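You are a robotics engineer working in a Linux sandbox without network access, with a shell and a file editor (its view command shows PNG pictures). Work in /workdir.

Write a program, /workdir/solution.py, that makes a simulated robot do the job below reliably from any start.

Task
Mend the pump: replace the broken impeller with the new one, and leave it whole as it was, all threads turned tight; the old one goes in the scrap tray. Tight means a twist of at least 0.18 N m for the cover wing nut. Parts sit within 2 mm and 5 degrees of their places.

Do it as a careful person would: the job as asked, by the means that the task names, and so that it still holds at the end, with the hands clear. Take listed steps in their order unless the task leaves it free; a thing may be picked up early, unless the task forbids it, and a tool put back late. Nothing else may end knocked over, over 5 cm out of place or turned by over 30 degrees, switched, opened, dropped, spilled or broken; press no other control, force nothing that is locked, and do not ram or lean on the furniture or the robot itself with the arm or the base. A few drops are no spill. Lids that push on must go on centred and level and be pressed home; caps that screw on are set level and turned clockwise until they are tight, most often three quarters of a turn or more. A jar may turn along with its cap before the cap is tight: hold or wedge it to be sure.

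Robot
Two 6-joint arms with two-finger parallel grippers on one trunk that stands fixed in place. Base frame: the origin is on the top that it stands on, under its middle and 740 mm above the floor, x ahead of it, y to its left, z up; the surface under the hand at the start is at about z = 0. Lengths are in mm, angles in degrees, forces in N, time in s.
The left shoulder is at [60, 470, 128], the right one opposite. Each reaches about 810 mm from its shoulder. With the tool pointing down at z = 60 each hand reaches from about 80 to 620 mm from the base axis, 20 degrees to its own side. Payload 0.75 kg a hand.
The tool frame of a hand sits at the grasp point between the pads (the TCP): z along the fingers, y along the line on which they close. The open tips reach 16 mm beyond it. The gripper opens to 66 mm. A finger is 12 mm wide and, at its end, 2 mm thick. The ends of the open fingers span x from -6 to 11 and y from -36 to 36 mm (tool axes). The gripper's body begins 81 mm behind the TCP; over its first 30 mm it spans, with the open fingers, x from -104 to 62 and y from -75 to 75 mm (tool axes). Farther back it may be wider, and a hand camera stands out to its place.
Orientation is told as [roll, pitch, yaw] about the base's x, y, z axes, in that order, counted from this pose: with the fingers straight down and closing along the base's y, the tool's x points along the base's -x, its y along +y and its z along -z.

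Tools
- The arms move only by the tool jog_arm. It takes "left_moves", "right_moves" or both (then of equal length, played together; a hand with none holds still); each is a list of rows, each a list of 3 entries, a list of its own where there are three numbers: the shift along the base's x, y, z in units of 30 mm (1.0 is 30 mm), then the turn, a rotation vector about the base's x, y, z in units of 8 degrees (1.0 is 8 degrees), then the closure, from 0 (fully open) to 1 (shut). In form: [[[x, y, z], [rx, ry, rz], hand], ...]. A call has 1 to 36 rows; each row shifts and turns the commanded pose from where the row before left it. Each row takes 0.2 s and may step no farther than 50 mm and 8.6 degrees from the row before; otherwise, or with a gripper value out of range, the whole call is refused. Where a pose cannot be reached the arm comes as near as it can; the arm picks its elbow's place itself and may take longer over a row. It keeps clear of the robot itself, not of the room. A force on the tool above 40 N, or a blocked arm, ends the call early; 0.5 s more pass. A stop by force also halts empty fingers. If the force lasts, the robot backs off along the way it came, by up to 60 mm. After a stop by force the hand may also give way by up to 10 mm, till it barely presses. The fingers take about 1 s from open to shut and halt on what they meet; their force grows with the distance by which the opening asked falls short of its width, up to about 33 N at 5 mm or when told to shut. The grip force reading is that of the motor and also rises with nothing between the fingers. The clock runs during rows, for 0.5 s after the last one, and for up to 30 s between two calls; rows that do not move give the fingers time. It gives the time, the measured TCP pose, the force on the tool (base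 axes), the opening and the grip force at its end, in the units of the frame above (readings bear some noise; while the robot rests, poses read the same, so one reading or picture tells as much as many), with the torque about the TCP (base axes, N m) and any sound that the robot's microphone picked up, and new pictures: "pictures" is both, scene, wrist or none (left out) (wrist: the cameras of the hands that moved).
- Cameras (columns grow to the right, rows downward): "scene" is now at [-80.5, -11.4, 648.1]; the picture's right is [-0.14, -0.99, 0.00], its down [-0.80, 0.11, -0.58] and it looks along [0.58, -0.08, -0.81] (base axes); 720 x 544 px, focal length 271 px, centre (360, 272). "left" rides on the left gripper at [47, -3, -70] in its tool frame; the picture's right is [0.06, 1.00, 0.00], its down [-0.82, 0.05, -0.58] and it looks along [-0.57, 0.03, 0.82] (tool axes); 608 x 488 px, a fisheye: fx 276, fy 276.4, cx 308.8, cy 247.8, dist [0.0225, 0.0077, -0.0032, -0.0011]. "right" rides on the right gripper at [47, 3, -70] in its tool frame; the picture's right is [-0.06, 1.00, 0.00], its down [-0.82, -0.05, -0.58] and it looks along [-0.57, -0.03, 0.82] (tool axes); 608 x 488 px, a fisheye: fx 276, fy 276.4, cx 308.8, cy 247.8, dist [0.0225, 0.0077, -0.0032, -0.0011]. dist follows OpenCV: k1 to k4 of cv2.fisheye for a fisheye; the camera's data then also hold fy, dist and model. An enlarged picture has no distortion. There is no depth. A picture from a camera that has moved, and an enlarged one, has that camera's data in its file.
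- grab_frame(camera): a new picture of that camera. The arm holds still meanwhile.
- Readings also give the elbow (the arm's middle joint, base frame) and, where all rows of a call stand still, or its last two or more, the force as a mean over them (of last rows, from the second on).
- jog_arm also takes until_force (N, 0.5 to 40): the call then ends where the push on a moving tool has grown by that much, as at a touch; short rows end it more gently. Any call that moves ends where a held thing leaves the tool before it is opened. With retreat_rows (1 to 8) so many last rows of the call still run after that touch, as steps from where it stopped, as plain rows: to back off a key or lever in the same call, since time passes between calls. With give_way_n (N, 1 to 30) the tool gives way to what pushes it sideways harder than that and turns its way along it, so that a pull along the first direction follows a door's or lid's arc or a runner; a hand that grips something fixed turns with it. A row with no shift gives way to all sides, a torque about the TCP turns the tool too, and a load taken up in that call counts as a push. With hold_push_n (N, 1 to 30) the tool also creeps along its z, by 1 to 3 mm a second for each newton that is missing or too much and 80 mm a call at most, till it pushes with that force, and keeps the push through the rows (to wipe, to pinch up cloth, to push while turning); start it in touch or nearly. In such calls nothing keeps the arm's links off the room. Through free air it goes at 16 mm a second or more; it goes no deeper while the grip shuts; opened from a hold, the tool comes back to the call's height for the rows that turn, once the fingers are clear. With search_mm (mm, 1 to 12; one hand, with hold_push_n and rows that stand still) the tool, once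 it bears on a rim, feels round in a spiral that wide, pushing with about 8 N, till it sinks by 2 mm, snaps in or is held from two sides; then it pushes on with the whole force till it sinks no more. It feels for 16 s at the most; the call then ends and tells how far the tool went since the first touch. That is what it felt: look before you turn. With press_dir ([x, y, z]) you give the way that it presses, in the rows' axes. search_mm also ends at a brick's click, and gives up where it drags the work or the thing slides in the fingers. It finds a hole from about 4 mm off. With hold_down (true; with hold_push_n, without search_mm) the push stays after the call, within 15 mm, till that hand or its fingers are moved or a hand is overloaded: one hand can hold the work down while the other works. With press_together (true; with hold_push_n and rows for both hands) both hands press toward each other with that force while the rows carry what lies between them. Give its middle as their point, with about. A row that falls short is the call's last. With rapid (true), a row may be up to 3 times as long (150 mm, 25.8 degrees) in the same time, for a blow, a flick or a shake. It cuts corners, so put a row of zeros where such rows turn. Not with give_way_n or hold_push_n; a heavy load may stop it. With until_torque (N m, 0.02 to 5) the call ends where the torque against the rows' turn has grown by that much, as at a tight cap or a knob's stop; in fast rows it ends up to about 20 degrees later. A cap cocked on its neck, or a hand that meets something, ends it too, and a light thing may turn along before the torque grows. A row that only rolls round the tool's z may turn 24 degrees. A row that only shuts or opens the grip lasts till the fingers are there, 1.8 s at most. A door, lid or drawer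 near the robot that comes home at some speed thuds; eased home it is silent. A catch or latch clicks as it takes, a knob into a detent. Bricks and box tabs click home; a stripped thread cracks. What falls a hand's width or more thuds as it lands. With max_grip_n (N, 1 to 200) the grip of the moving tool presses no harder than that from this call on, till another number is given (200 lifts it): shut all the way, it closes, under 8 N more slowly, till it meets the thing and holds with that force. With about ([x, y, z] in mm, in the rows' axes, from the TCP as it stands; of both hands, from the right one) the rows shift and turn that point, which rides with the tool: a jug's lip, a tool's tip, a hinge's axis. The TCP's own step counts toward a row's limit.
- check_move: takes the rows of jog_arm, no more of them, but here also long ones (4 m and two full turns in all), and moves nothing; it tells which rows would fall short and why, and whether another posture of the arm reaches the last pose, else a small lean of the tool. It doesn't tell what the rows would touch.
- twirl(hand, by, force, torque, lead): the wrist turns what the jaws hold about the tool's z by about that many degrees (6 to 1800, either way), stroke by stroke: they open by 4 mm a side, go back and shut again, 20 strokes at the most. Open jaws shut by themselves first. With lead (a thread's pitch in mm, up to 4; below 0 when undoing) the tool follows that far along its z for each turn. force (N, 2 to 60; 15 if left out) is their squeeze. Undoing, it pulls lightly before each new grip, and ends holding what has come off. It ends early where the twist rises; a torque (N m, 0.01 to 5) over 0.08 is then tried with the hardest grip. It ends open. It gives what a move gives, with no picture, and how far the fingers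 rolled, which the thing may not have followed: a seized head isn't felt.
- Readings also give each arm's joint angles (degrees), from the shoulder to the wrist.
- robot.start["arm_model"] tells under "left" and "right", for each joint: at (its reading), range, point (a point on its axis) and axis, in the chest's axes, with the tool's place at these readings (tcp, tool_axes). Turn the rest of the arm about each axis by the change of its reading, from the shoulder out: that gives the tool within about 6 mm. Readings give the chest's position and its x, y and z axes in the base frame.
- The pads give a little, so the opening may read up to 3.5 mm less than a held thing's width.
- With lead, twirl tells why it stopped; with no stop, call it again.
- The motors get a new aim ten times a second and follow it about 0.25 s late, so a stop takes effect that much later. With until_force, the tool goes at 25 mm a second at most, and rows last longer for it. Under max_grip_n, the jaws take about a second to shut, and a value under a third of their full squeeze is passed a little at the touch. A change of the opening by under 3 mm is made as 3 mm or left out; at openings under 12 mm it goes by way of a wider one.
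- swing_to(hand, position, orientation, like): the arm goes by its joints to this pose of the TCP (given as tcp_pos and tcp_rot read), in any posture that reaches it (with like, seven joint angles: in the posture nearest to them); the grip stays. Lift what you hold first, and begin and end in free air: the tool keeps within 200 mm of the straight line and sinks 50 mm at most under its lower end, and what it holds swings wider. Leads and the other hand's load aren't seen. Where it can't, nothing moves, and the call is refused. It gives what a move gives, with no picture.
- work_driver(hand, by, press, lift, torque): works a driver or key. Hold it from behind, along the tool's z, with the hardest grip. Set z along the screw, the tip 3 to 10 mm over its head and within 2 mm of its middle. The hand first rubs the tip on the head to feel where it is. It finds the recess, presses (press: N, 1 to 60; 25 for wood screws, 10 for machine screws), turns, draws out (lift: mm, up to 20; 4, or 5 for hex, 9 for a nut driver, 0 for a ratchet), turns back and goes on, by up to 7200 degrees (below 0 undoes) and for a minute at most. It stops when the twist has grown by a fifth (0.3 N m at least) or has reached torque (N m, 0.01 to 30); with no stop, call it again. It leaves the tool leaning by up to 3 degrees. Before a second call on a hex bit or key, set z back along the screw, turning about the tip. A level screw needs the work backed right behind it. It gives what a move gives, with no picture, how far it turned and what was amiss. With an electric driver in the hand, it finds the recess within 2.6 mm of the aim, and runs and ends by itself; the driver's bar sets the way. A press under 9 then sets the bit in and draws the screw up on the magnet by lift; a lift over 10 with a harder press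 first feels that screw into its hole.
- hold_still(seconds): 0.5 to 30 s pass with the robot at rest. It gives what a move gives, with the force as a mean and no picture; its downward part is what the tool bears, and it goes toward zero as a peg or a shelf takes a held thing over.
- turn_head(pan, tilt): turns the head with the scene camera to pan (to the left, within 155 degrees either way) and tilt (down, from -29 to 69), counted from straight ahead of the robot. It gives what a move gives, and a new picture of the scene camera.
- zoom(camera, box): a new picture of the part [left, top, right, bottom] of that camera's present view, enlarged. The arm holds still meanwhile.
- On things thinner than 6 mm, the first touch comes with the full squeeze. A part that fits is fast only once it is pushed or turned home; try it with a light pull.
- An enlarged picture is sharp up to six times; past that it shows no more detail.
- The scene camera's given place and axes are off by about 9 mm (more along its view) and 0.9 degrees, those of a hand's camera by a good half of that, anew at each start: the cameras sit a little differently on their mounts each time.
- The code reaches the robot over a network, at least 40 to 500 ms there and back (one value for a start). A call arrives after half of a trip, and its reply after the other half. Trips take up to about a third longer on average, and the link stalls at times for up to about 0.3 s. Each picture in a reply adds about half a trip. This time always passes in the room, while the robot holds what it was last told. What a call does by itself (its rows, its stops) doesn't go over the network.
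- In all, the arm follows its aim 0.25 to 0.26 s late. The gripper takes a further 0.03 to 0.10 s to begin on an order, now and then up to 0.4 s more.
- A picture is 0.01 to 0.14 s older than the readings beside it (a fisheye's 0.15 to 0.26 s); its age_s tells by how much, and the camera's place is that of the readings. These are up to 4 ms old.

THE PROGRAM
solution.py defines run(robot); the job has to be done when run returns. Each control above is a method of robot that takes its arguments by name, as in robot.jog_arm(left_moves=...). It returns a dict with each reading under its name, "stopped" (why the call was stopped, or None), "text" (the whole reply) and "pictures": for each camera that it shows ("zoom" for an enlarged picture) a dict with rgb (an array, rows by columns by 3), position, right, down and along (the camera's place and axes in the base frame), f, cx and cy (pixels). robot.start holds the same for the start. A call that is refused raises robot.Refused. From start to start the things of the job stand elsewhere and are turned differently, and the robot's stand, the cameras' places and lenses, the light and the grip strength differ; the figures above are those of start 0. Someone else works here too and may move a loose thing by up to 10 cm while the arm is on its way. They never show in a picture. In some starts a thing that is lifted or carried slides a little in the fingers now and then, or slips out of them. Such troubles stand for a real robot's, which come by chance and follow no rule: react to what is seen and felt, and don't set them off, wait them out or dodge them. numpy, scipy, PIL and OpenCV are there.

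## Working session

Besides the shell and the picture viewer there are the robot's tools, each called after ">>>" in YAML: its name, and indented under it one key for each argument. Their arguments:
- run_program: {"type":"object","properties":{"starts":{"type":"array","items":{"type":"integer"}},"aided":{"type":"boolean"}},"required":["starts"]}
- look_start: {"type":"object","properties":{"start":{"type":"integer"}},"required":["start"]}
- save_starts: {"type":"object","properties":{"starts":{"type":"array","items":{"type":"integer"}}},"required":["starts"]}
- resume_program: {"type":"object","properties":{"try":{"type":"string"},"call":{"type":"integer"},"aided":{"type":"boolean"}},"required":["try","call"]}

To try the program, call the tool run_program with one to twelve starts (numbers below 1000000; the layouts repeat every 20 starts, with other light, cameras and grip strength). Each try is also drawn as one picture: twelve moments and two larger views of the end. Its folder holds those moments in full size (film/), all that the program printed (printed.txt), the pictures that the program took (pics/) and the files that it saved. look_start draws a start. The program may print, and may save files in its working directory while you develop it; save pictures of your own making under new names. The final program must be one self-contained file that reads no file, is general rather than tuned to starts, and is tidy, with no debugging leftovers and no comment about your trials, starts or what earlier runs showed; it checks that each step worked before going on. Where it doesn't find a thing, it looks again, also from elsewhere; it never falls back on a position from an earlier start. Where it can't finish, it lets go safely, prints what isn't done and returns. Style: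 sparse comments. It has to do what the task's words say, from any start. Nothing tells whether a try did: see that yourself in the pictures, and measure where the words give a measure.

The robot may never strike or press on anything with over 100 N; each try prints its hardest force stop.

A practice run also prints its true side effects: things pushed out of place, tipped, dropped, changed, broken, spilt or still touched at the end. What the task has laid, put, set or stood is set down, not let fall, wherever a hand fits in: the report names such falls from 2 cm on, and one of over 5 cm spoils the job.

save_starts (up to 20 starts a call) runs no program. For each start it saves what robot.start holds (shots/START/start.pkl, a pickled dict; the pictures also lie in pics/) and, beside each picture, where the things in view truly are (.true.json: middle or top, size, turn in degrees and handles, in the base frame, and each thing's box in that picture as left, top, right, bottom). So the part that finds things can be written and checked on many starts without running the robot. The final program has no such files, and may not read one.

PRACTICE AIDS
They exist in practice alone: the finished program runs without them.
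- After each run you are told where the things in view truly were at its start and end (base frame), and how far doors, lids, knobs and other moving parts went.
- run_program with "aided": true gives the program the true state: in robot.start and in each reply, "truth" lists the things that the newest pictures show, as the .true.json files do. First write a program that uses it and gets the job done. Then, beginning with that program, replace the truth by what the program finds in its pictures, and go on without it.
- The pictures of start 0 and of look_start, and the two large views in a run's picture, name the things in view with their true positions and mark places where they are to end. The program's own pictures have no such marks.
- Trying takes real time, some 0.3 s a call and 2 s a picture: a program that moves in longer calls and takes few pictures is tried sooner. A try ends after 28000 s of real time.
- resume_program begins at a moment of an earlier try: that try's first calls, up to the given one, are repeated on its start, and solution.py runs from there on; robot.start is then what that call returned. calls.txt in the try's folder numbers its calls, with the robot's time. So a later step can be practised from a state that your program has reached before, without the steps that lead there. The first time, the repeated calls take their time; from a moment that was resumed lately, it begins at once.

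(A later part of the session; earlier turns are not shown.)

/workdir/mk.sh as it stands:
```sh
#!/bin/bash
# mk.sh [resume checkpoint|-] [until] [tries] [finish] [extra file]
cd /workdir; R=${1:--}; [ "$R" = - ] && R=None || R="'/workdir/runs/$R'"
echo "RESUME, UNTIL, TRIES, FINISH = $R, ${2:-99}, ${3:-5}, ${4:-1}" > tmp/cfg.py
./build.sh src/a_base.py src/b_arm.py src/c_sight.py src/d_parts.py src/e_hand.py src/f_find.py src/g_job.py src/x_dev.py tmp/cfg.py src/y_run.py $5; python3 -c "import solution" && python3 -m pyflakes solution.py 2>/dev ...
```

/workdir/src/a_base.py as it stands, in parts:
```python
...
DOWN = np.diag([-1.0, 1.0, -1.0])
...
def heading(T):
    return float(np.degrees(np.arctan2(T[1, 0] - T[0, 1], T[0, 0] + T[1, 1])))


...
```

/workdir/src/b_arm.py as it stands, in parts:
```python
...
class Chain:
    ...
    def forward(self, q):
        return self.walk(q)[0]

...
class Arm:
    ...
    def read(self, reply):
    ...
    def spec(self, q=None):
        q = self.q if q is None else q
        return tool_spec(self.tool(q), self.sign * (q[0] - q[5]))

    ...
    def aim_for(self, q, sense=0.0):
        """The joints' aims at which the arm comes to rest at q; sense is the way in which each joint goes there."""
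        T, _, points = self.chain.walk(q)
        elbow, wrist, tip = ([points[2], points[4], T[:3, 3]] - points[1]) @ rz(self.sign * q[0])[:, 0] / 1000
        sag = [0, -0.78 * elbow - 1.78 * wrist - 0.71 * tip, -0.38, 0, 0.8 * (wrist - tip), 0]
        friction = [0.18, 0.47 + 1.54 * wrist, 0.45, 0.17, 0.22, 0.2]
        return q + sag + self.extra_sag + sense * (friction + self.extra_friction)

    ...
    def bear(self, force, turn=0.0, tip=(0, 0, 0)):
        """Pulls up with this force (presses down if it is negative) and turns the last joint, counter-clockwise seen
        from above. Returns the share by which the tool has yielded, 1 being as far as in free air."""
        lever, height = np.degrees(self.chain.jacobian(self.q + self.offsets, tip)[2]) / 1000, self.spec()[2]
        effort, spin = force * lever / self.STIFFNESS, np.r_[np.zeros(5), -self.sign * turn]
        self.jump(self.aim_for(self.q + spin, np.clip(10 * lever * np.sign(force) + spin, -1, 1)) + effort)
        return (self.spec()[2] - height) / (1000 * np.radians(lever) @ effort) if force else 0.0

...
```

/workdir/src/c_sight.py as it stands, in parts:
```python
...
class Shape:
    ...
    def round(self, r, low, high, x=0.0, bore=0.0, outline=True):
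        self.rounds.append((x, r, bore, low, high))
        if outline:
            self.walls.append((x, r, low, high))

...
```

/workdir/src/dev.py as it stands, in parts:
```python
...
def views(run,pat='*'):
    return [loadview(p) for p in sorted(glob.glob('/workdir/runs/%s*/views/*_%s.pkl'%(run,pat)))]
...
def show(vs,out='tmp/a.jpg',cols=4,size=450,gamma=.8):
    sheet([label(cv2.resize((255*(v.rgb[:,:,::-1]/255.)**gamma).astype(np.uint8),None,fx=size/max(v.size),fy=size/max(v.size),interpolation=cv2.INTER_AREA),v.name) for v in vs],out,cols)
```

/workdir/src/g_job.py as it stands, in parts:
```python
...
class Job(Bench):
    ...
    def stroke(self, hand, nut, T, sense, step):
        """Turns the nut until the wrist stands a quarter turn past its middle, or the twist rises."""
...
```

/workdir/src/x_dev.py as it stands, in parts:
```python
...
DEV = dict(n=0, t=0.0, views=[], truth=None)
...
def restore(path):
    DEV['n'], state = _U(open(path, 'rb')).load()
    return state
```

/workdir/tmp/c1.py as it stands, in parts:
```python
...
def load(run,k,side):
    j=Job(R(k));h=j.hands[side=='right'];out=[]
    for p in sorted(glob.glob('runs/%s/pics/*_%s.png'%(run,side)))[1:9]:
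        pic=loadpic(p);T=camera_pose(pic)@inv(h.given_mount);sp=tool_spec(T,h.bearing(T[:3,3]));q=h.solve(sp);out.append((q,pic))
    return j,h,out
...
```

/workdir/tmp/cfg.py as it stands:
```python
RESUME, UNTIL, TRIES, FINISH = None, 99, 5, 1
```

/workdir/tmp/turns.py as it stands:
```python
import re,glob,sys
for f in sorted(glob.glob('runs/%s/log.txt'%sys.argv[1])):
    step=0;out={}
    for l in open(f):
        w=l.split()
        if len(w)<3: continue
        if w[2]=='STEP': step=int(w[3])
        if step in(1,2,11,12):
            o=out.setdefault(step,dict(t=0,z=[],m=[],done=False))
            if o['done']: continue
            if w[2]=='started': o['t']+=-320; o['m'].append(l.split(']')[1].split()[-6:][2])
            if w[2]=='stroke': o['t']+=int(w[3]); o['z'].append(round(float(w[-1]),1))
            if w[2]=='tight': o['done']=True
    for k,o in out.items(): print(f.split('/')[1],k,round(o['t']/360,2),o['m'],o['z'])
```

View /workdir/tmp/a.jpg

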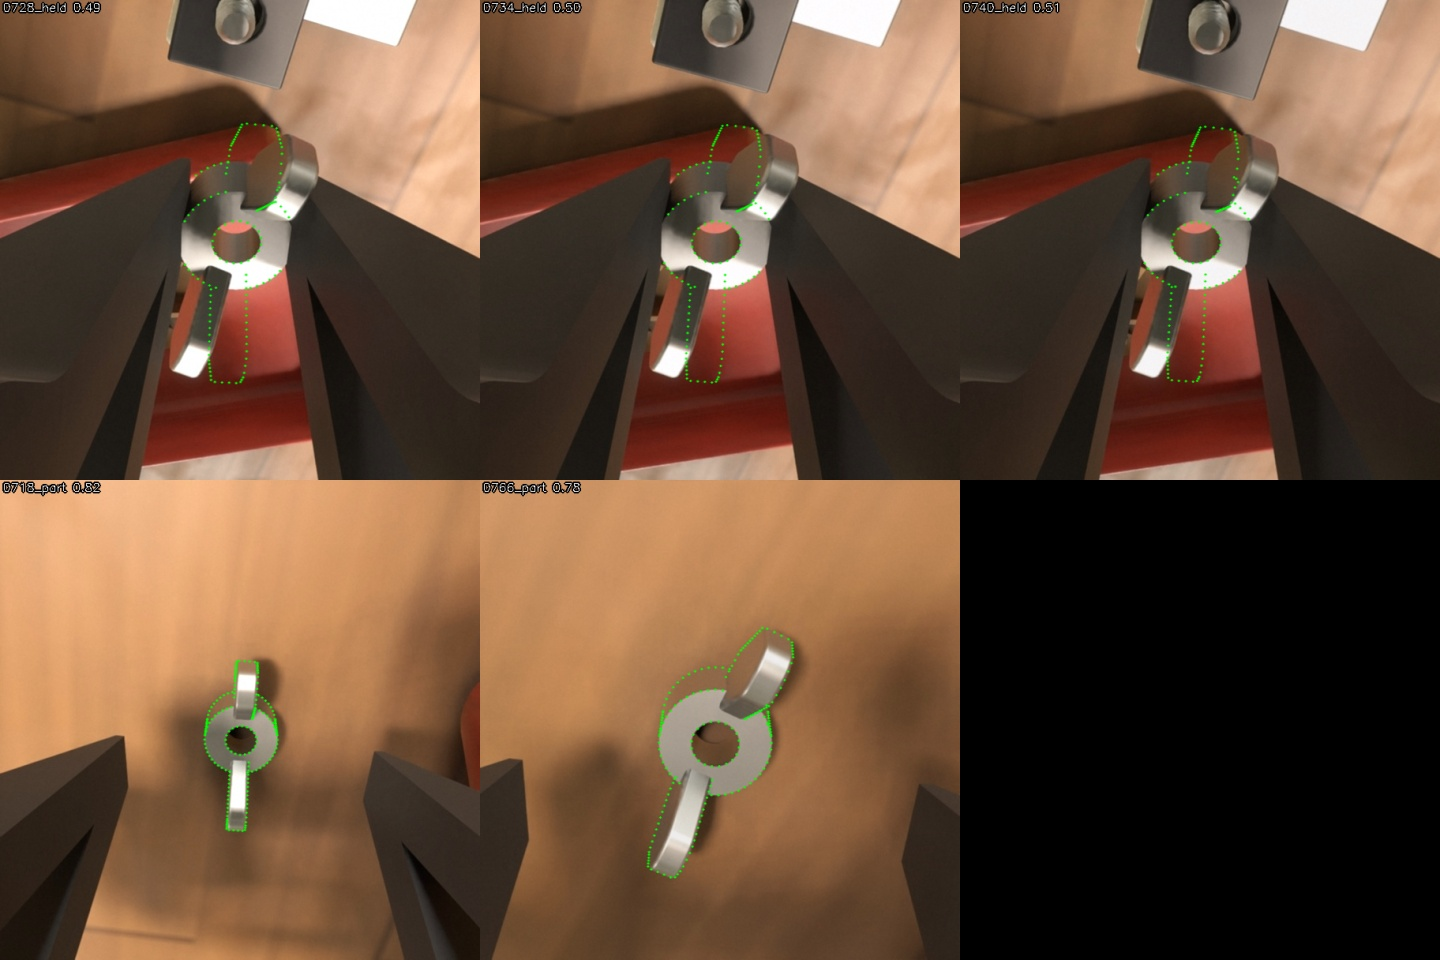

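View /workdir/runs/036_start54/film.png

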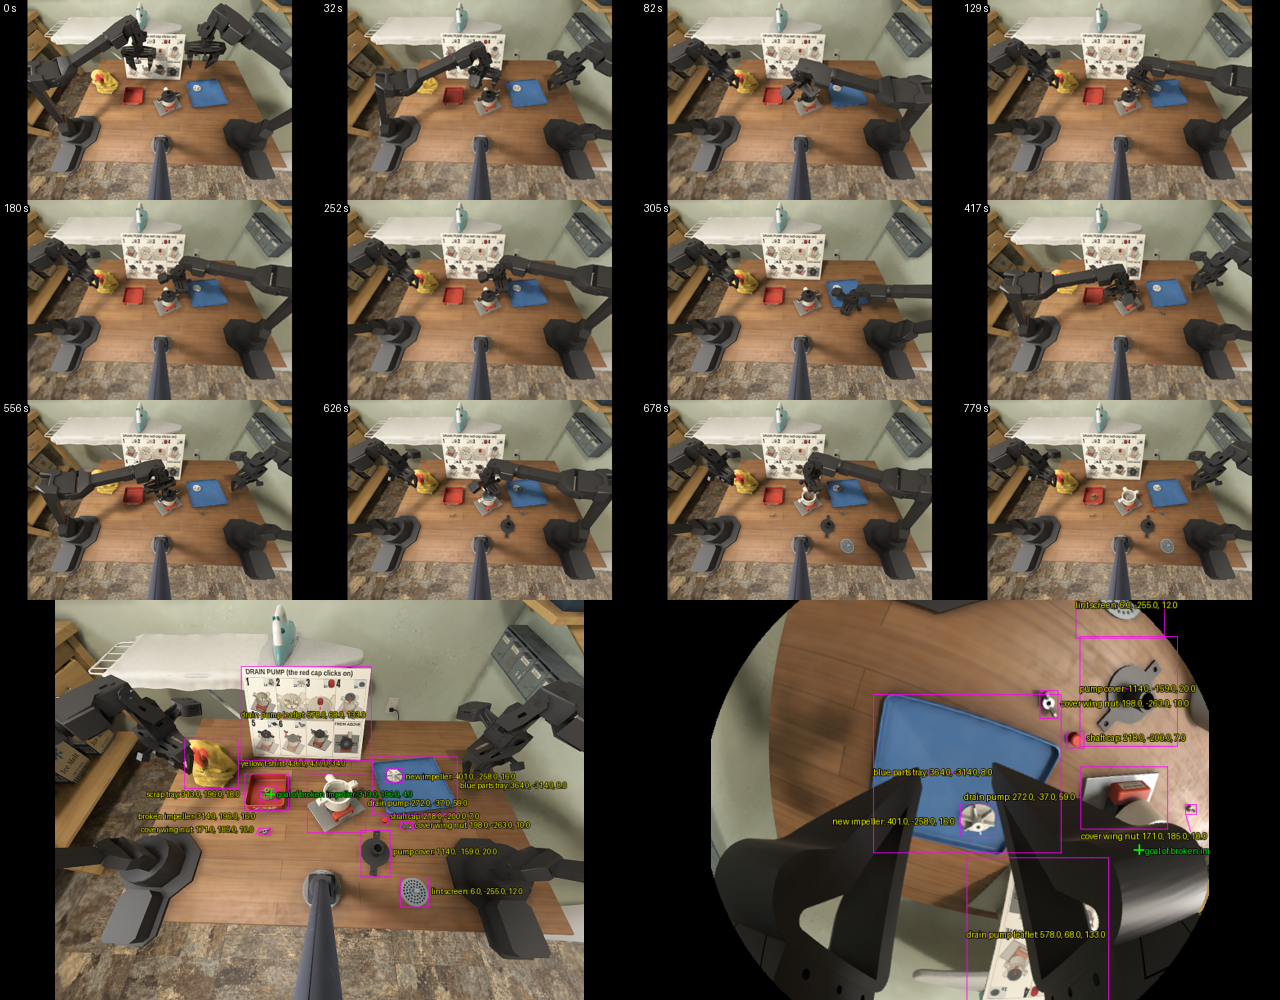

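```bash
cd /workdir; cat > tmp/sm.py <<'E'
import re,glob,sys,collections
num=lambda s:[float(x) for x in re.findall(r'-?\d+\.?\d*(?:e-?\d+)?',s)]
for f in sorted(glob.glob('runs/%s*/log.txt'%sys.argv[1])):
    L=[l.split('] ',1)[1].strip() for l in open(f) if l.startswith('[') and '] ' in l]
    g=lambda p:[l for l in L if l.startswith(p)]
    q=lambda p:min([num(l)[0] for l in g(p) if num(l)[0]>.3] or [9])
    print(f.split('/')[1][4:],'q pump %.2f part %.2f held %.2f stud %.2f'%(q('pump'),q('part'),q('held'),q('stud')),
      'app',len(g('approach')),'seatz',[round(num(l)[2],1) for l in g('seated')],'tight',[round(num(l)[0],2) for l in g('tight')],
      'tw',[num(l)[-2] for l in g('twists [')],'pull',[int(num(l)[0]) for l in g('pull')][-1:],'press',[int(num(l)[0]) for l in g('press')][-1:],
      'snd',''.join(l.split()[2][0] for l in g('TEXT heard')),'ex',len(g('examine')),'T',len(g('TROUBLE')))
E
python3 tmp/sm.py 036; echo; grep -h " tug " runs/036*/log.txt | awk '{s=$4; n=split($0,a,"["); split(a[n],b," "); gsub("]","",$NF); printf "%.1f %s\n", s, $NF}' | awk '{k=$1; c[k]++; if(!(k in lo)||$2<lo[k])lo[k]=$2; if(!(k in hi)||$2>hi[k])hi[k]=$2} END{for(k in c) print k, c[k], lo[k], hi[k]}' | sort -n; grep -h "examine new" runs/036*/log.txt | cut -c1-110
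```

```text
start21 q pump 0.71 part 0.78 held 0.81 stud 0.56 app 6 seatz [0.5, 0.8, -0.3, -0.7] tight [-0.02, -0.02] tw [0.4, 0.38] pull [9] press [10] snd ps ex 5 T 1
start43 q pump 0.65 part 0.79 held 0.72 stud 0.87 app 6 seatz [-0.2, -0.5, -0.8, 0.1] tight [0.0, -0.01] tw [0.35, 0.42] pull [9] press [14] snd ps ex 3 T 0
start44 q pump 0.63 part 0.80 held 0.59 stud 0.52 app 6 seatz [-0.1, 0.2, -0.8, -0.7] tight [-0.26, -0.06] tw [0.39, 0.43] pull [9] press [14] snd ps ex 29 T 1
start47 q pump 0.73 part 0.81 held 0.76 stud 0.88 app 6 seatz [-0.6, -0.3, -0.7, -0.3] tight [0.01, -0.04] tw [0.35, 0.36] pull [9] press [14] snd ps ex 3 T 0
start48 q pump 0.68 part 0.77 held 0.74 stud 0.67 app 6 seatz [0.3, -0.5, -0.4, -0.6] tight [-0.02, 0.02] tw [0.43, 0.38] pull [13] press [18] snd ps ex 4 T 1
start49 q pump 0.66 part 0.80 held 0.82 stud 0.59 app 6 seatz [0.3, -1.1, -0.5, -0.2] tight [0.01, -0.03] tw [0.43, 0.41] pull [13] press [18] snd ps ex 4 T 1
start50 q pump 0.64 part 0.85 held 0.69 stud 0.66 app 6 seatz [0.1, 0.2, -0.2, -0.4] tight [-0.01, -0.01] tw [0.37, 0.44] pull [9] press [10] snd ps ex 58 T 0
start51 q pump 0.66 part 0.76 held 0.72 stud 0.47 app 6 seatz [0.1, -0.5, -0.6, 0.0] tight [0.0, 0.01] tw [0.4, 0.38] pull [9] press [14] snd ps ex 65 T 0
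start52 q pump 0.65 part 0.75 held 0.85 stud 0.88 app 6 seatz [-0.1, -0.5, -0.8, -0.5] tight [0.0, -0.05] tw [0.37, 0.37] pull [13] press [18] snd ps ex 9 T 1
start53 q pump 0.70 part 0.81 held 0.82 stud 0.41 app 6 seatz [-0.1, 0.3, -0.4, -0.3] tight [0.01, -0.0] tw [0.42, 0.36] pull [13] press [14] snd ps ex 3 T 0
start54 q pump 0.65 part 0.79 held 0.78 stud 9.00 app 0 seatz [] tight [] tw [] pull [13] press [] snd p ex 3 T 6
start57 q pump 0.66 part 0.43 held 0.44 stud 0.89 app 5 seatz [0.7, 0.2, -0.2, 0.1] tight [-0.04] tw [0.42] pull [9] press [10] snd ps ex 6 T 5

-0.0 4 -13.8 -10.5
0.0 54  -1.4
0.1 22  -6.6
0.2 3 -15.7 -12.9
0.3 3 -16.6 -15.8
0.4 1 -13.4 -13.4
0.8 1 -5.5 -5.5
0.9 11  -2.6
1.0 16  -3.7
1.1 16  -2.2
1.2 1 -2.6 -2.6
1.3 1 -1.5 -1.5
[10 10] examine new impeller [469.59 -99.05   2.  ] 0.62 [ 504.98 -103.67  -29.9 ] 8 True
[11 10] examine new impeller [394.76 -44.63   2.  ] 0.0 [0. 0. 0.] 0 True
[12 10] examine new impeller [ 370.95 -255.92    2.  ] 0.83 [ 364.74 -254.06    9.81] 38 True
[10 10] examine new impeller [ 361.59 -281.86    2.  ] 0.88 [ 349.63 -271.71   19.24] 31 True
[10 10] examine new impeller [ 380.34 -258.5     2.  ] 0.74 [ 385.78 -261.44   -7.91] 37 True
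[11 10] examine new impeller [399.34 -51.66   2.  ] 0.18 [391.35 -60.22   2.23] 0 True
[12 10] examine new impeller [361.34 -96.     2.  ] 0.28 [ 372.47 -103.12   -7.57] 42 False
[13 10] examine new impeller [323.33 -96.     2.  ] 0.24 [ 328.74 -114.08    2.79] 11 True
[14 10] examine new impeller [339.17 -96.     2.  ] 0.18 [334.05 -96.25   2.27] 9 True
[15 10] examine new impeller [ 30.   -26.33   2.  ] 0.35 [ 26.24 -30.33   1.63] 0 True
[16 10] examine new impeller [33.17 -0.99  2.  ] 0.3 [11.98 17.46 12.51] 42 True
[17 10] examine new impeller [ 30.   -45.33   2.  ] 0.34 [ 12.56 -32.47  -3.36] 30 True
[18 10] examine new impeller [260.   0.   2.] 0.39 [271.31 -21.76   2.16] 30 False
[19 10] examine new impeller [160.   0.   2.] 0.08 [217.46 -29.27   1.42] 65 False
[20 10] examine new impeller [ 260. -100.    2.] 0.25 [262.54 -59.92   1.58] 26 False
[21 10] examine new impeller [260. 100.   2.] 0.22 [291.63 125.97  -2.97] 45 False
[22 10] examine new impeller [360.   0.   2.] 0.0 [359.44 -24.51   2.  ] 57 True
[23 10] examine new impeller [ 160. -100.    2.] 0.11 [ 218.62 -115.19    0.31] 8 False
[24 10] examine new impeller [160. 100.   2.] 0.06 [169.66 108.16   0.83] 60 False
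[25 10] examine new impeller [360. 100.   2.] 0.21 [391.65 140.6   -0.61] 19 False
[26 10] examine new impeller [ 360. -100.    2.] 0.21 [331.79 -95.94   3.06] 9 True
[27 10] examine new impeller [60.  0.  2.] 0.34 [ 15.51 -32.38  -4.75] 32 True
[28 10] examine new impeller [ 260. -200.    2.] 0.13 [ 285.39 -143.15    7.67] 50 False
[29 10] examine new impeller [260. 200.   2.] 0.22 [287.13 173.39   1.93] 26 False
[30 10] examine new impeller [460.   0.   2.] 0.23 [507.98 -32.07  -3.27] 17 True
[31 10] examine new impeller [  60. -100.    2.] 0.33 [ 21.82 -49.33 -20.17] 59 True
[32 10] examine new impeller [ 60. 100.   2.] 0.19 [19.3  46.89  0.27] -5 False
[33 10] examine new impeller [160. 200.   2.] 0.04 [122.78 159.72   2.22] -5 False
[34 10] examine new impeller [ 160. -200.    2.] 0.15 [ 215.65 -243.82    1.22] 38 True
[35 10] examine new impeller [ 360. -200.    2.] 0.76 [ 386.4  -261.79   -8.82] 37 True
[10 10] examine new impeller [ 293.22 -211.43    2.  ] 0.93 [ 278.84 -202.85   27.99] 47 True
[10 9] examine new impeller [ 388.95 -234.28    2.  ] 0.87 [ 393.52 -235.12   -6.52] 30 True
[410 581] examine new impeller [ 301.34 -208.03    2.  ] 0.94 [ 309.58 -209.89   -6.2 ] 33 True
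[10 9] examine new impeller [ 394.86 -273.83    2.  ] 0.84 [ 384.18 -269.66   15.83] 27 True
[426 586] examine new impeller [ 339.59 -260.82    2.  ] 0.86 [ 333.13 -254.58   14.81] 24 True
[65 9] examine new impeller [ 323.33 -226.65    2.  ] 0.85 [ 321.95 -225.09    5.1 ] 34 True
[10 10] examine new impeller [ 369.61 -215.02    2.  ] 0.7 [ 380.06 -218.97  -12.22] 30 True
[11 10] examine new impeller [344.69  -0.71   2.  ] 0.0 [0. 0. 0.] 0 True
[12 10] examine new impeller [366.05 432.17   2.  ] 0.28 [365.82 445.24  -1.66] -1 True
[13 10] examine new impeller [334.01 -36.31   2.  ] 0.34 [348.78 -45.73   0.6 ] 11 True
[14 10] examine new impeller [355.37 439.29   2.  ] 0.3 [377.79 428.55  -1.12] 10 True
[15 10] examine new impeller [344.69  17.8    2.  ] 0.0 [0. 0. 0.] 0 True
[16 10] examine new impeller [269.22 -64.79   2.  ] 0.22 [279.71 -53.09   1.92] 14 True
[17 10] examine new impeller [265.66 -50.55   2.  ] 0.26 [281.36 -53.71   0.42] 12 True
[18 10] examine new impeller [269.22 -29.19   2.  ] 0.22 [267.03 -48.8    8.96] 46 True
[19 10] examine new impeller [260.   0.   2.] 0.0 [0. 0. 0.] 0 True
[20 10] examine new impeller [160.   0.   2.] 0.27 [219.73  -2.83  -4.29] 32 False
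[21 10] examine new impeller [ 260. -100.    2.] 0.27 [288.78 -56.    -8.62] 5 True
[22 10] examine new impeller [260. 100.   2.] 0.22 [279.08 118.14   6.27] -1 False
[23 10] examine new impeller [360.   0.   2.] 0.0 [344.44   0.54   2.  ] 29 True
[24 10] examine new impeller [ 160. -100.    2.] 0.14 [210.72 -81.54  13.75] 30 False
[25 10] examine new impeller [160. 100.   2.] 0.18 [206.08  51.53   3.01] 5 True
[26 10] examine new impeller [360. 100.   2.] 0.24 [382.11 140.87 -13.05] 24 False
[27 10] examine new impeller [ 360. -100.    2.] 0.17 [329.07 -66.92   0.52] 45 False
[28 10] examine new impeller [60.  0.  2.] 0.28 [ 18.63  28.67 -18.23] 6 True
[29 10] examine new impeller [ 260. -200.    2.] 0.13 [ 251.84 -173.9     0.95] 47 True
[30 10] examine new impeller [260. 200.   2.] 0.25 [257.09 173.22 -12.47] 41 False
[31 10] examine new impeller [460.   0.   2.] 0.33 [468.33  42.91  12.1 ] 3 True
[32 10] examine new impeller [  60. -100.    2.] 0.23 [  7.63 -48.98  14.86] 29 False
[33 10] examine new impeller [ 60. 100.   2.] 0.28 [ 2.46 45.82 15.58] 46 True
[34 10] examine new impeller [160. 200.   2.] 0.07 [185.04 150.02   1.73] 34 False
[35 10] examine new impeller [ 160. -200.    2.] 0.16 [ 215.41 -232.08    2.77] 26 True
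[36 10] examine new impeller [ 360. -200.    2.] 0.72 [ 379.65 -218.76  -11.74] 30 True
[37 10] examine new impeller [360. 200.   2.] 0.27 [374.81 150.87  -3.6 ] 41 False
[38 10] examine new impeller [ 460. -100.    2.] 0.32 [ 526.99 -145.68  -17.15] -4 True
[39 10] examine new impeller [460. 100.   2.] 0.37 [514.9  135.23   0.78] 56 True
[40 10] examine new impeller [  60. -200.    2.] 0.08 [  77.58 -206.81    1.62] 30 False
[41 10] examine new impeller [ 60. 200.   2.] 0.11 [ 75.9  150.09   2.11] 30 False
[42 10] examine new impeller [460. 200.   2.] 0.31 [490.35 144.51   0.83] -3 True
[43 10] examine new impeller [ 460. -200.    2.] 0.31 [ 518.44 -223.43   -8.72] 14 True
[44 10] examine new impeller [-40.   0.   2.] 0.31 [  1.8   28.51 -11.69] 24 True
[45 10] examine new impeller [ 260. -300.    2.] 0.12 [ 243.58 -356.9     0.7 ] 14 True
[46 10] examine new impeller [260. 300.   2.] 0.24 [260.98 244.67   3.96] 12 False
[47 10] examine new impeller [ -40. -100.    2.] 0.29 [ -91.99 -106.87   -0.92] 14 True
[48 10] examine new impeller [-40. 100.   2.] 0.22 [-84.62 110.58  -9.96] 30 True
[49 10] examine new impeller [ 160. -300.    2.] 0.17 [ 220.6  -294.44   -7.28] 27 True
[50 10] examine new impeller [160. 300.   2.] 0.12 [110.26 362.43  -8.52] 58 False
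[51 10] examine new impeller [ 360. -300.    2.] 0.15 [ 409.43 -353.9     4.4 ] 51 True
[52 10] examine new impeller [360. 300.   2.] 0.23 [415.73 358.42  -3.78] 41 False
[53 10] examine new impeller [ -40. -200.    2.] 0.27 [ -92.6  -145.09   -0.48] 14 True
[54 10] examine new impeller [-40. 200.   2.] 0.23 [-93.33 219.76  24.04] 42 True
[55 10] examine new impeller [  60. -300.    2.] 0.09 [  75.63 -320.85    3.78] 26 False
[56 10] examine new impeller [ 60. 300.   2.] 0.11 [110.68 363.02  -9.09] -2 False
[57 10] examine new impeller [460. 300.   2.] 0.17 [402.1  349.91  10.33] 38 False
[58 10] examine new impeller [ 460. -300.    2.] 0.21 [ 459.89 -263.77   -4.29] 31 False
[59 10] examine new impeller [ 260. -400.    2.] 0.16 [ 243.14 -356.05    6.48] 29 True
[60 10] examine new impeller [260. 400.   2.] 0.17 [314.98 355.17   4.47] 32 False
[61 10] examine new impeller [ 160. -400.    2.] 0.14 [ 151.75 -431.55    5.05] 30 False
[62 10] examine new impeller [160. 400.   2.] 0.12 [126.31 428.63  -3.8 ] 44 True
[63 10] examine new impeller [ 360. -400.    2.] 0.15 [ 412.67 -357.99    0.16] 45 True
[64 10] examine new impeller [360. 400.   2.] 0.37 [394.3  432.37  -0.19] 20 False
[65 10] examine new impeller [-40. 300.   2.] 0.25 [-92.51 343.54  -1.17] 46 True
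[66 10] examine new impeller [ -40. -300.    2.] 0.22 [ -92.28 -254.07   20.08] 14 True
[67 10] examine new impeller [ 60. 400.   2.] 0.14 [ 26.74 461.81  -5.98] 55 True
[68 10] examine new impeller [  60. -400.    2.] 0.1 [  15.31 -443.51    5.55] -11 True
[69 10] examine new impeller [ 460. -400.    2.] 0.18 [ 452.45 -454.21    1.83] 25 False
[70 10] examine new impeller [460. 400.   2.] 0.3 [422.84 445.01   4.71] 60 False
[71 10] examine new impeller [ -40. -400.    2.] 0.21 [ -92.45 -342.8    20.02] 13 True
[72 10] examine new impeller [-40. 400.   2.] 0.29 [-93.16 387.65   3.36] -2 True
[10 9] examine new impeller [ 300.31 -113.94    2.  ] 0.26 [ 285.62 -108.46   -3.78] 14 True
[11 9] examine new impeller [263.95 -66.66   2.  ] 0.0 [0. 0. 0.] 0 True
[12 9] examine new impeller [ 322.13 -124.85    2.  ] 0.3 [ 316.99 -123.03    5.14] 25 True
[13 9] examine new impeller [ 385.16 -260.6     2.  ] 0.86 [ 366.3  -251.69   26.06] 28 True
[438 646] examine new impeller [303.95 -70.3    2.  ] 0.0 [0. 0. 0.] 0 True
[439 646] examine new impeller [ 282.13 -106.66    2.  ] 0.35 [ 280.47 -106.83    4.45] -5 False
[440 646] examine new impeller [ 410.61 -334.54    2.  ] 0.91 [ 391.06 -321.44   25.41] 29 True
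[10 10] examine new impeller [ 359.56 -253.81    2.  ] 0.91 [ 358.27 -250.54    5.85] 30 True
[10 10] examine new impeller [250.84 -68.78   2.  ] 0.78 [248.43 -65.85  -1.17] 19 True
[10 9] examine new impeller [ 386.58 -223.76    2.  ] 0.9 [ 392.37 -226.93   -5.72] 30 True
```

```bash
cd /workdir; for f in runs/036*; do echo -n "${f: -2} "; for st in 1 2; do ./lg ${f#runs/} $st $st | grep -A4 -m1 "grip wing" | grep "stroke\|part wing" | head -2 | sed -E 's/.*stroke (-?[0-9]+) ([0-9.]+) .*\] (-?[0-9.]+) .*/s\1 w\2 m\3/; s/.*part wing nut [0-9.]+ \[(\S+) (\S+) \S+ \S+ \S+ (\S+)\]/(\1 \2 \3)/' | tr '\n' ' '; echo -n " | "; done; echo; done; grep -c "stroke.* 1[23]\.[0-9] \[" runs/036*/log.txt | tr '\n' ' ' | sed 's/runs.036_start//g;s/.log.txt//g'
```

```text
21 s209 w14.5 m-0.05 (-0.44 -0.37 -0.21)  | s106 w13.5 m-0.04 (1. 0.69 -0.37)  | 
43 s248 w14.3 m-0.03 (-0.14 -0.33 -0.04)  | s121 w14.3 m-0.08 (0.15 0.21 -0.23)  | 
44 s127 w14.4 m-0.04 (-0.03 0.27 -0.3)  | s247 w14.4 m-0.09 (-0.65 -0.29 -0.25)  | 
47 s135 w14.3 m-0.11 (-0.08 -0.39 0.13)  | s171 w14.3 m-0.03 (0.23 0.13 0.03)  | 
48 s242 w14.4 m-0.09 (-0.25 0. -0.08)  | s106 w14.4 m-0.02 (-0.01 0.06 0.38)  | 
49 s142 w14.4 m-0.03 (-0.11 -0.12 0.04)  | s92 w14.4 m-0.03 (-0.25 0.14 -0.01)  | 
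50 s83 w14.4 m-0.06 (-0.3 -0. 0.09)  | s113 w14.4 m-0.06 (-0.13 -0.04 0.17)  | 
51 s91 w14.4 m-0.08 (0.05 0.08 0.11)  | s144 w14.4 m-0.02 (-0.02 0.19 -0.05)  | 
52 s105 w14.4 m-0.02 (-0.35 -0.25 -0.02)  | s153 w14.4 m-0.04 (-0.68 0.43 -0.27)  | 
53 s127 w14.3 m-0.04 (0.32 0.24 0.21)  | s249 w14.3 m-0.08 (-0.18 -0.35 0.02)  | 
54 s213 w14.4 m-0.08 (-0.26 -0.3 0.09)  | (0.18 -0.17 -45.8)  | 
57 s122 w14.3 m-0.04 (0.27 -0.03 0.15)  | s233 w14.3 m-0.08 (0.06 -0.1 0.1)  | 
21:3 43:2 44:2 47:2 48:2 49:2 50:2 51:2 52:2 53:2 54:2 57:1 
```

```bash
cd /workdir; ls runs/036_start54 | head -30; sed -n '169,180p' runs/036_start54/calls.txt | tr '\n' ';'; grep "^\[1[678][0-9] " runs/036_start54/log.txt | sed -n '5,24p' | sed -E 's/([0-9]\.[0-9]{2})[0-9]+/\1/g; s/ +/ /g' | cut -c1-130; cat > tmp/t1.py <<'E'
from c1 import *
vs=[v for v in views('036_start54') if int(v.name[:4]) in (169,170,186,187,197)]
for v in vs: print(v.name,v.extra['T'][:3,3],heading(v.extra['T']),v.T[:3,3])
show(vs,cols=3,size=480)
E
python3 tmp/t1.py
```

```text
calls.txt
ck_01.pkl
ck_02.pkl
ck_03.pkl
ck_04.pkl
ck_05.pkl
ck_06.pkl
ck_07.pkl
film
film.png
log.txt
pics
printed.txt
solution.py
views
169 315.0 s grab_frame;170 316.0 s zoom;171 317.4 s swing_to;172 318.5 s swing_to;173 319.6 s swing_to;174 320.8 s swing_to;175 321.9 s swing_to;176 323.4 s jog_arm;177 325.4 s swing_to;178 326.5 s swing_to;179 327.8 s jog_arm;180 328.9 s swing_to;[169 314] pump 0.84 [-0.19 -0.71 0.42 0.01 0.08 1.55]
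[170 314] part wing nut 0.98 [ 0.1 0.03 0.54 -0.21 -0.06 0.01]
[171 317] settled 0 [-0.01 -0.07 -0.23 0.19 0.09 -0.09]
[174 321] settled 0 [ 0.18 0.41 0.61 0.02 0.01 -0.07]
[176 323] grip wing nut 14.4 [-0.37 0.2 -0.98 0.12 0.12 0.09] 0
[177 325] STOPPED swing_to stopped (left hand): the held thing left the tool; the commanded pose is now the measured one
[177 325] TROUBLE stopped (left hand): the held thing left the tool; the commanded pose is now the measured one
[186 336] pump 0.75 [ 3.91 -3.3 0.52 -0.17 0.02 5.97]
[187 336] part wing nut 0.98 [ 0.18 -0.17 -0.8 0.05 -0.22 -45.8 ]
[188 340] settled 0 [-0.36 -0.46 1.78 -0.2 0.12 -0.24]
0169_pump [261.54 -34.68   0.42] -62.33005537444335 [215.6   60.39 242.79]
0170_part [233.94  18.47 110.96] -62.323897998908954 [215.6   60.39 242.79]
0186_pump [265.68 -38.27   0.52] -56.364614206208664 [212.8   55.89 235.25]
0187_part [232.65  11.83 110.68] -102.155983843696 [212.8   55.89 235.25]
0197_part [232.58  11.59 110.49] -66.33734958041113 [266.6  -13.73 195.94]
```

View /workdir/tmp/a.jpg

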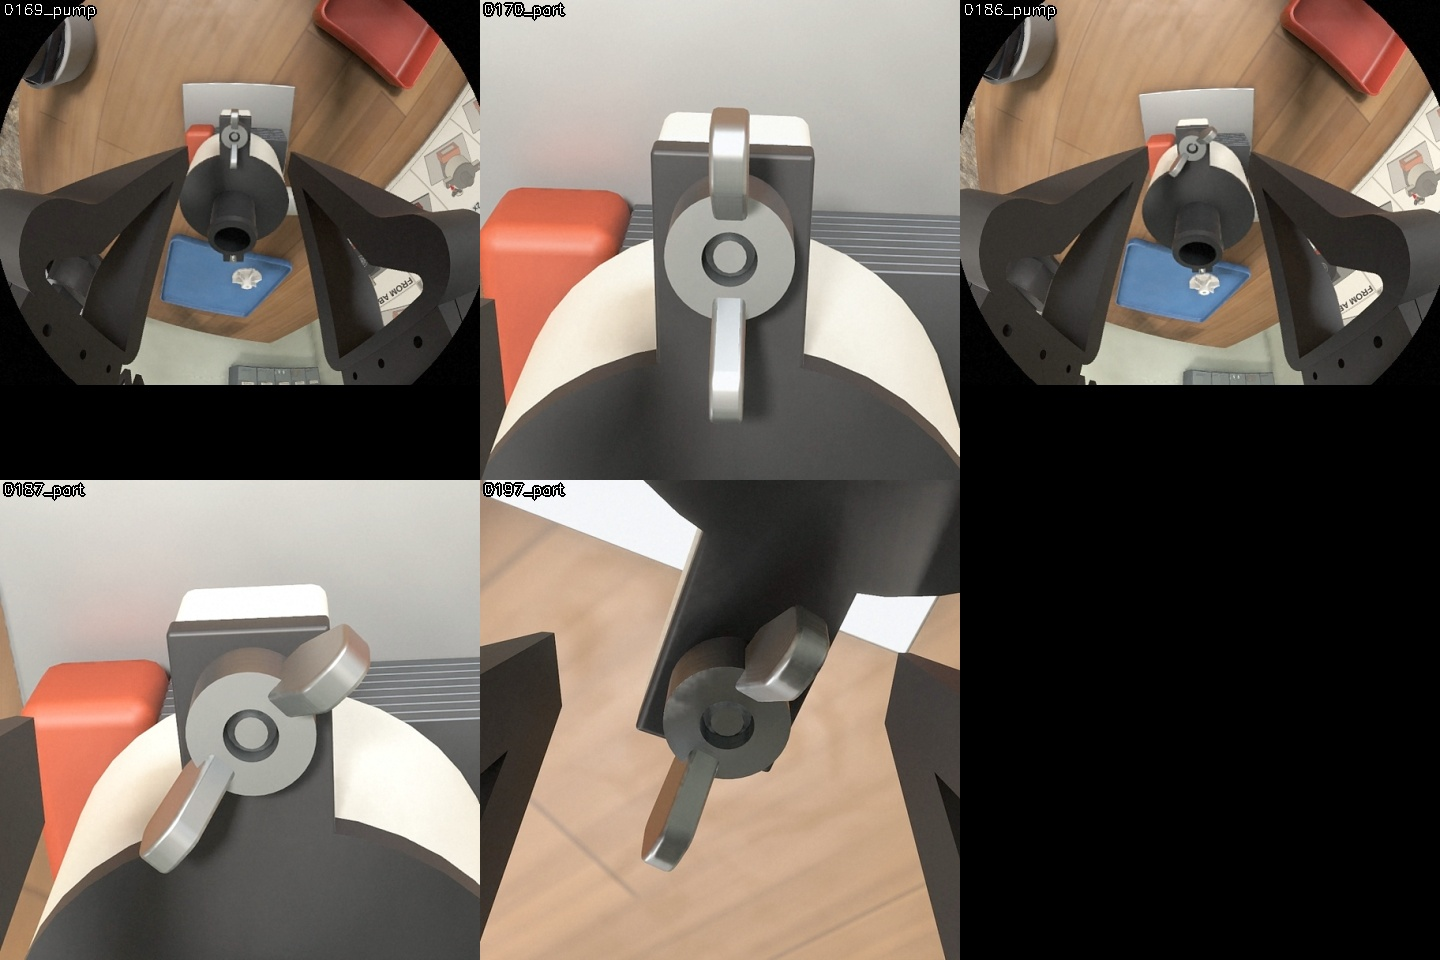

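```bash
cd /workdir; cat > tmp/e_sw.py <<'E'


def run(robot):
    job, k = restore(RESUME); job.link.robot._robot = robot
    for h in job.hands: h.read(robot.start)
    h = job.hands[0]; h.opening = 0
    print('before', h.q, h.spec(), robot.start['left_joint angles'])
    spin = np.r_[np.zeros(5), -h.sign * 65]
    aims = h.aim_for(h.q + spin, np.clip(spin, -1, 1)); T = h.chain.forward(aims)
    print('aims', aims, T[:3, 3], Rot.from_matrix(T[:3, :3] @ DOWN).as_euler('xyz', degrees=True))
    print(robot.check_move(left_moves=[[[0, 0, 0], [0, 0, 65 / 8], 1]])['text'])
    try:
        h.bear(0, 65)
    except Failed as e:
        print(e)
    print('after', h.q, h.spec()); print(DEV['last']['text'])
E
./mk.sh 036_start54/ck_02.pkl 99 3 1 tmp/e_sw.py
```

```text
(no output)
```

>>> resume_program:
  try: "036_start54"
  call: 176

```text
start 54: the program ran to its end; ended at 326 s after 2 calls; force stops 0; side effects: pump nut is still touched; picture: runs/037_start54/film.png
truly, at the start (base frame, mm): drain pump middle [267.0, -35.0, 59.0], turned -65.0 degrees; new impeller middle [398.0, -256.0, 16.0], turned -82.0 degrees; lint screen middle [259.0, -39.0, 112.0], turned -65.0 degrees; pump cover middle [259.0, -39.0, 125.0], turned -65.0 degrees; cover wing nut middle [233.0, 15.0, 120.0], turned -65.0 degrees; cover wing nut middle [284.0, -93.0, 120.0], turned -65.0 degrees; scrap tray top [313.0, 196.0, 4.0], turned -88.0 degrees; scrap tray middle [313.0, 196.0, 18.0], turned -88.0 degrees; drain pump leaflet middle [578.0, 68.0, 133.0], turned -91.0 degrees; blue parts tray middle [360.0, -312.0, 8.0], turned -82.0 degrees; yellow t-shirt middle [436.0, 437.0, 34.0], its own corners (two of the hem, then the upper outer ends) [[437.0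, 368.0, 2.0], [437.0, 424.0, 1.0], [530.0, 465.0, 1.0], [355.0, 378.0, 5.0]], the middle of its top edge [442.0, 528.0, 2.0], 21% lying open
truly, at the end (base frame, mm): drain pump middle [269.0, -35.0, 59.0], turned -63.0 degrees; new impeller middle [398.0, -256.0, 16.0], turned -82.0 degrees; pump cover middle [261.0, -39.0, 125.0], turned -63.0 degrees; cover wing nut middle [234.0, 15.0, 120.0], turned 2.0 degrees; cover wing nut middle [198.0, -263.0, 10.0], turned -125.0 degrees; scrap tray top [313.0, 196.0, 4.0], turned -88.0 degrees; scrap tray middle [313.0, 196.0, 18.0], turned -88.0 degrees; blue parts tray middle [360.0, -312.0, 8.0], turned -82.0 degrees; drain pump leaflet middle [578.0, 68.0, 133.0], turned -91.0 degrees
before [68.2  27.56 69.69  0.09 84.5   9.37] [233.71  18.77 128.12   0.13   0.12 -62.23] [68.2, 27.6, 0.0, 69.7, 0.1, 84.5, 9.4]
aims [68.2  26.2  69.31  0.09 84.51 74.57] [239.69  20.13 142.36] [-0.    0.04  6.42]
every row is in reach
after [68.25 27.54 69.71  0.1  84.42 73.99] [233.53  18.51 128.24   0.08   0.07   2.35]
t: 325.7
left_tcp_pos: [238.9, 21.0, 129.0]
left_tcp_rot: [1.6, 0.5, 5.8]
left_ft_force: [1.9, -4.1, 0.1]
left_moment: [0.33, 0.03, -0.03]
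left_gripper_width: 14.4
left_grasp_force: 33.3
left_joint angles: [68.2, 27.5, 0.0, 69.7, 0.1, 84.4, 74.0]
left_elbow: [130.9, 292.1, 365.9]
right_tcp_pos: [242.4, -361.5, 221.4]
right_tcp_rot: [3.2, 0.3, 30.5]
right_ft_force: [1.3, 0.1, -0.5]
right_moment: [0.03, -0.07, -0.02]
right_gripper_width: 43.3
right_grasp_force: 0.1
right_joint angles: [27.8, -27.7, 0.0, 117.8, 3.2, 90.4, -2.8]
right_elbow: [-17.0, -510.0, 421.0]
chest position: [0.2, -0.1, 128.1]
chest axes: [[1.0, 0.0, 0.0], [0.0, 1.0, 0.0], [0.0, 0.0, 1.0]]
head pan, tilt: [2.5, 59.3]
```

```bash
cd /workdir; python3 tmp/turns.py '036_start54'; ./lg 036_start54 2 2 "trim|settled|part wing|pump" | tail -9 | cut -c1-120;  python3 tmp/turns.py '036*' | awk '$2<3{print $3}' | sort | tr '\n' ' '; ls runs/036_start54/film | head -20
```

```text
036_start54 1 6.09 [] [1.3, 1.2, 1.8, 2.5, 3.0, 3.4, 3.7, 4.4, 4.8, 5.4, 5.9, 6.6]
036_start54 2 6.49 [] [0.7, 0.5, 0.6, 1.3, 1.8, 2.1, 2.6, 3.2, 3.6, 4.4, 5.0, 5.1, 5.7, 6.3]
[293 518] stroke 180 14.4 [-0.16 -0.01 0.59 -0.07 0.15] -0.08 1 z 5.06
[294 520] tug 0.19 [0.61 -0.8 1.72 -0.18 -0.12 0.2] [-1.5 3.1 -12.9]
[304 536] stroke 180 14.4 [-0.11 0.06 0.45 0.03 0.03] -0.08 0 z 5.67
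[305 538] tug 0.08 [0.25 -0.41 0.76 -0.12 -0.05 0.3] [0.5 -0.8 -8.5]
[315 554] stroke 180 14.4 [-0.74 -0.51 0.35 -0.09 0.] 0.01 1 z 6.30
[316 555] tug 0.91 [0.69 -1.41 8.18 -1.05 -0.43 0.14] [1.7 -4.4 -2.6]
[317 556] tug 1.02 [1.12 -1.78 17.43 -2.05 -0.89 0.01] [1.7 -4.6 -3.]
[320 561] held wing nut 0.95 [-0.7 0.08 1.03 -0.1 -1.58 0.63] width 14.4
[323 566] lay wing nut [-0.49 -0.41 0.89 0.02 -0.04 -0.32]
6.09 6.09 6.15 6.17 6.18 6.19 6.2 6.23 6.26 6.26 6.29 6.3 6.31 6.32 6.34 6.35 6.36 6.37 6.39 6.41 6.41 6.43 6.48 6.49 00_0s.png
01_32s.png
02_82s.png
03_129s.png
04_180s.png
05_252s.png
06_305s.png
07_417s.png
08_556s.png
09_626s.png
10_678s.png
11_779s.png
```

```bash
cd /workdir; cat > tmp/an.py <<'E'
import re,glob,sys
num=lambda s:[float(x) for x in re.findall(r'-?\d+\.?\d*(?:e-?\d+)?',s)]
for f in sorted(glob.glob('runs/%s*/log.txt'%sys.argv[1])):
    last=''
    for l in open(f):
        if '] ' not in l: continue
        b=l.split('] ',1)[1]
        if b.startswith('part wing') and last.startswith('stroke'):
            n=num(b)
            if abs(n[6])>3 or n[1]**2+n[2]**2>4: print(f[5:16],l.split(']')[0],n,'after',num(last)[:2])
        if b.startswith('held'):
            n=num(b)
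            if n[1]**2+n[2]**2+n[3]**2>4 or abs(n[4])>2.5 or abs(n[5])>2.5 or (abs(n[6])>4 and 'cap' not in b and 'broken' not in b): print(f[5:16],l.split(']')[0],b[:12],n)
        if not b.startswith(('trim','settled')): last=b
E
python3 tmp/an.py 036; ./lg 036_start44 11 11 "trim|settled|part wing" | cut -c1-110 | head -24; python3 -c "
import pickle;s=pickle.load(open('shots/0/start.pkl','rb'));print(s['arm_model']['left']['range'])"
```

```text
036_start43 [339 583 held lint sc [0.84, 0.03, 0.28, -0.18, -0.01, -0.03, -4.48, 12.6]
036_start44 [372 637 held lint sc [0.68, 0.07, -0.12, -0.77, -0.39, 0.82, -6.03, 12.6]
036_start44 [583 962 held wing nu [0.59, 1.02, 0.26, -0.57, 6.04, 4.45, -4.81, 14.1]
036_start48 [162 251 held wing nu [0.92, 0.22, 0.02, 0.45, 0.46, -0.2, -5.51, 14.4]
036_start48 [543 736 held wing nu [0.92, -0.06, -0.35, 0.45, -0.51, -0.81, 5.49, 14.4]
036_start49 [170 257 held wing nu [0.9, -0.4, 0.03, -3.14, 0.41, -0.0, -0.43, 14.4]
036_start49 [785 1025 [0.97, 0.05, -0.02, 0.04, 0.24, -0.21, 3.28] after [-180.0, 14.4]
036_start50 [432 627 held red cap [0.69, -0.19, -0.01, -0.36, -0.01, -4.32, -0.08, 16.4]
036_start50 [507 721 held red cap [0.7, 0.4, 0.32, -0.64, -0.02, -4.51, -0.08, 16.7]
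036_start51 [469 621 held red cap [0.73, 0.11, 0.16, -0.78, -0.08, -3.9, 0.05, 17.0]
036_start51 [475 632 held red cap [0.91, -0.12, -0.03, 0.59, 0.1, 3.35, -0.0, 17.0]
036_start52 [723 1026 held wing nu [0.94, 0.16, 0.08, 0.35, 0.2, -0.48, -8.5, 14.2]
036_start54 [197 353 [0.97, -0.05, -0.24, -0.37, -0.33, 0.04, -27.79] after [64.0, 13.7]
036_start54 [207 371 [0.95, -0.15, 0.36, -0.17, -0.32, -0.15, -22.79] after [88.0, 13.3]
036_start57 [575 761 held wing nu [0.61, 0.09, 0.69, 0.97, -5.75, 6.45, 4.68, 13.9]
036_start57 [728 959 held wing nu [0.49, -0.45, -1.06, 0.27, 4.12, -2.12, 3.62, 13.3]
036_start57 [734 965 held wing nu [0.5, -0.34, -0.82, 0.32, 2.15, -1.19, 4.29, 13.3]
036_start57 [752 982 held wing nu [0.53, -0.39, -0.88, 0.26, 2.54, -2.04, 5.8, 13.3]
[571 938] STEP 11 fit the wing nut wall 2231
[579 954] grip wing nut 14.4 [-0.98 0.05 -0.39 -0.27 0. -0.13] 0
[583 962] held wing nut 0.59 [1.02 0.26 -0.57 6.04 4.45 -4.81] width 14.1
[584 962] pump 0.74 [-0.18 0.43 1.37 0.44 -0.29 -0.37]
[585 962] stud 0.61 [0.43 -0.18 -0. 0. -0. 0.]
[590 971] approach wing nut (0, 0) 0.19 0 [-0.32 0.04 6.74 -0.04 0.08 -0.05] [2.4 3.6 10.2]
[592 973] rests [-0.29 0.02 6.67 -0.02 -0.01 -0.03]
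[598 984] started False [0.37 -0.63 2.89 -0.38 0.32 -319.12] [0.4 0.2 8.3] [-0.12 0.17 0.05]
[599 985] tug 0.01 [0.23 -0. 0.11 0.09 0.05 -0.19] [3.4 6.4 -12.9]
[612 1005] stroke -132 14.4 [-0.09 0.22 -0.37 -0.03 -0.1] 0.07 4 z 5.61
[620 1019] stroke -180 14.4 [-0.09 -0.2 -0.41 -0.07 -0.19] 0.06 0 z 5.58
[628 1033] stroke -180 14.4 [-0.23 0.28 -0.51 -0.07 -0.18] 0.07 0 z 5.26
[636 1047] stroke -180 14.4 [0.43 -0.52 -0.31 -0.28 -0.29] 0.06 0 z 4.60
[645 1062] stroke -181 14.4 [0.31 -0.16 -0.38 -0.1 -0.11] 0.02 1 z 4.10
[653 1076] stroke -180 14.4 [0.04 0.09 -0.35 -0.01 -0.07] 0.03 0 z 3.86
[661 1090] stroke -180 14.4 [0.24 -0.2 -0.51 -0.15 -0.18] 0.01 0 z 3.43
[669 1105] stroke -180 14.4 [0.21 -0.16 -0.36 -0.09 -0.17] 0.03 0 z 2.60
[677 1119] stroke -180 14.4 [0.11 -0.17 -0.28 -0.1 -0.17] 0.0 0 z 2.07
[686 1134] stroke -182 14.4 [-1.19 0.44 -0.62 -0.03 0.05] 0.07 1 z 1.65
[702 1157] stroke -180 14.4 [1.2 -0.77 -0.24 -0.2 -0.34] 0.13 0 z 1.03
[709 1169] stroke -34 13.3 [-0.46 0.08 -0.15 -0.07 -0.1] 0.21 0 z 0.88
[712 1172] twists [0.21 0.24 0.34 0.39] 13.7
[712 1172] tight -0.25
[[-175.0, 175.0], [-104.0, 70.0], [0.0, 0.0], [2.0, 178.0], [-175.0, 175.0], [-105.0, 126.0], [-175.0, 175.0]]
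```

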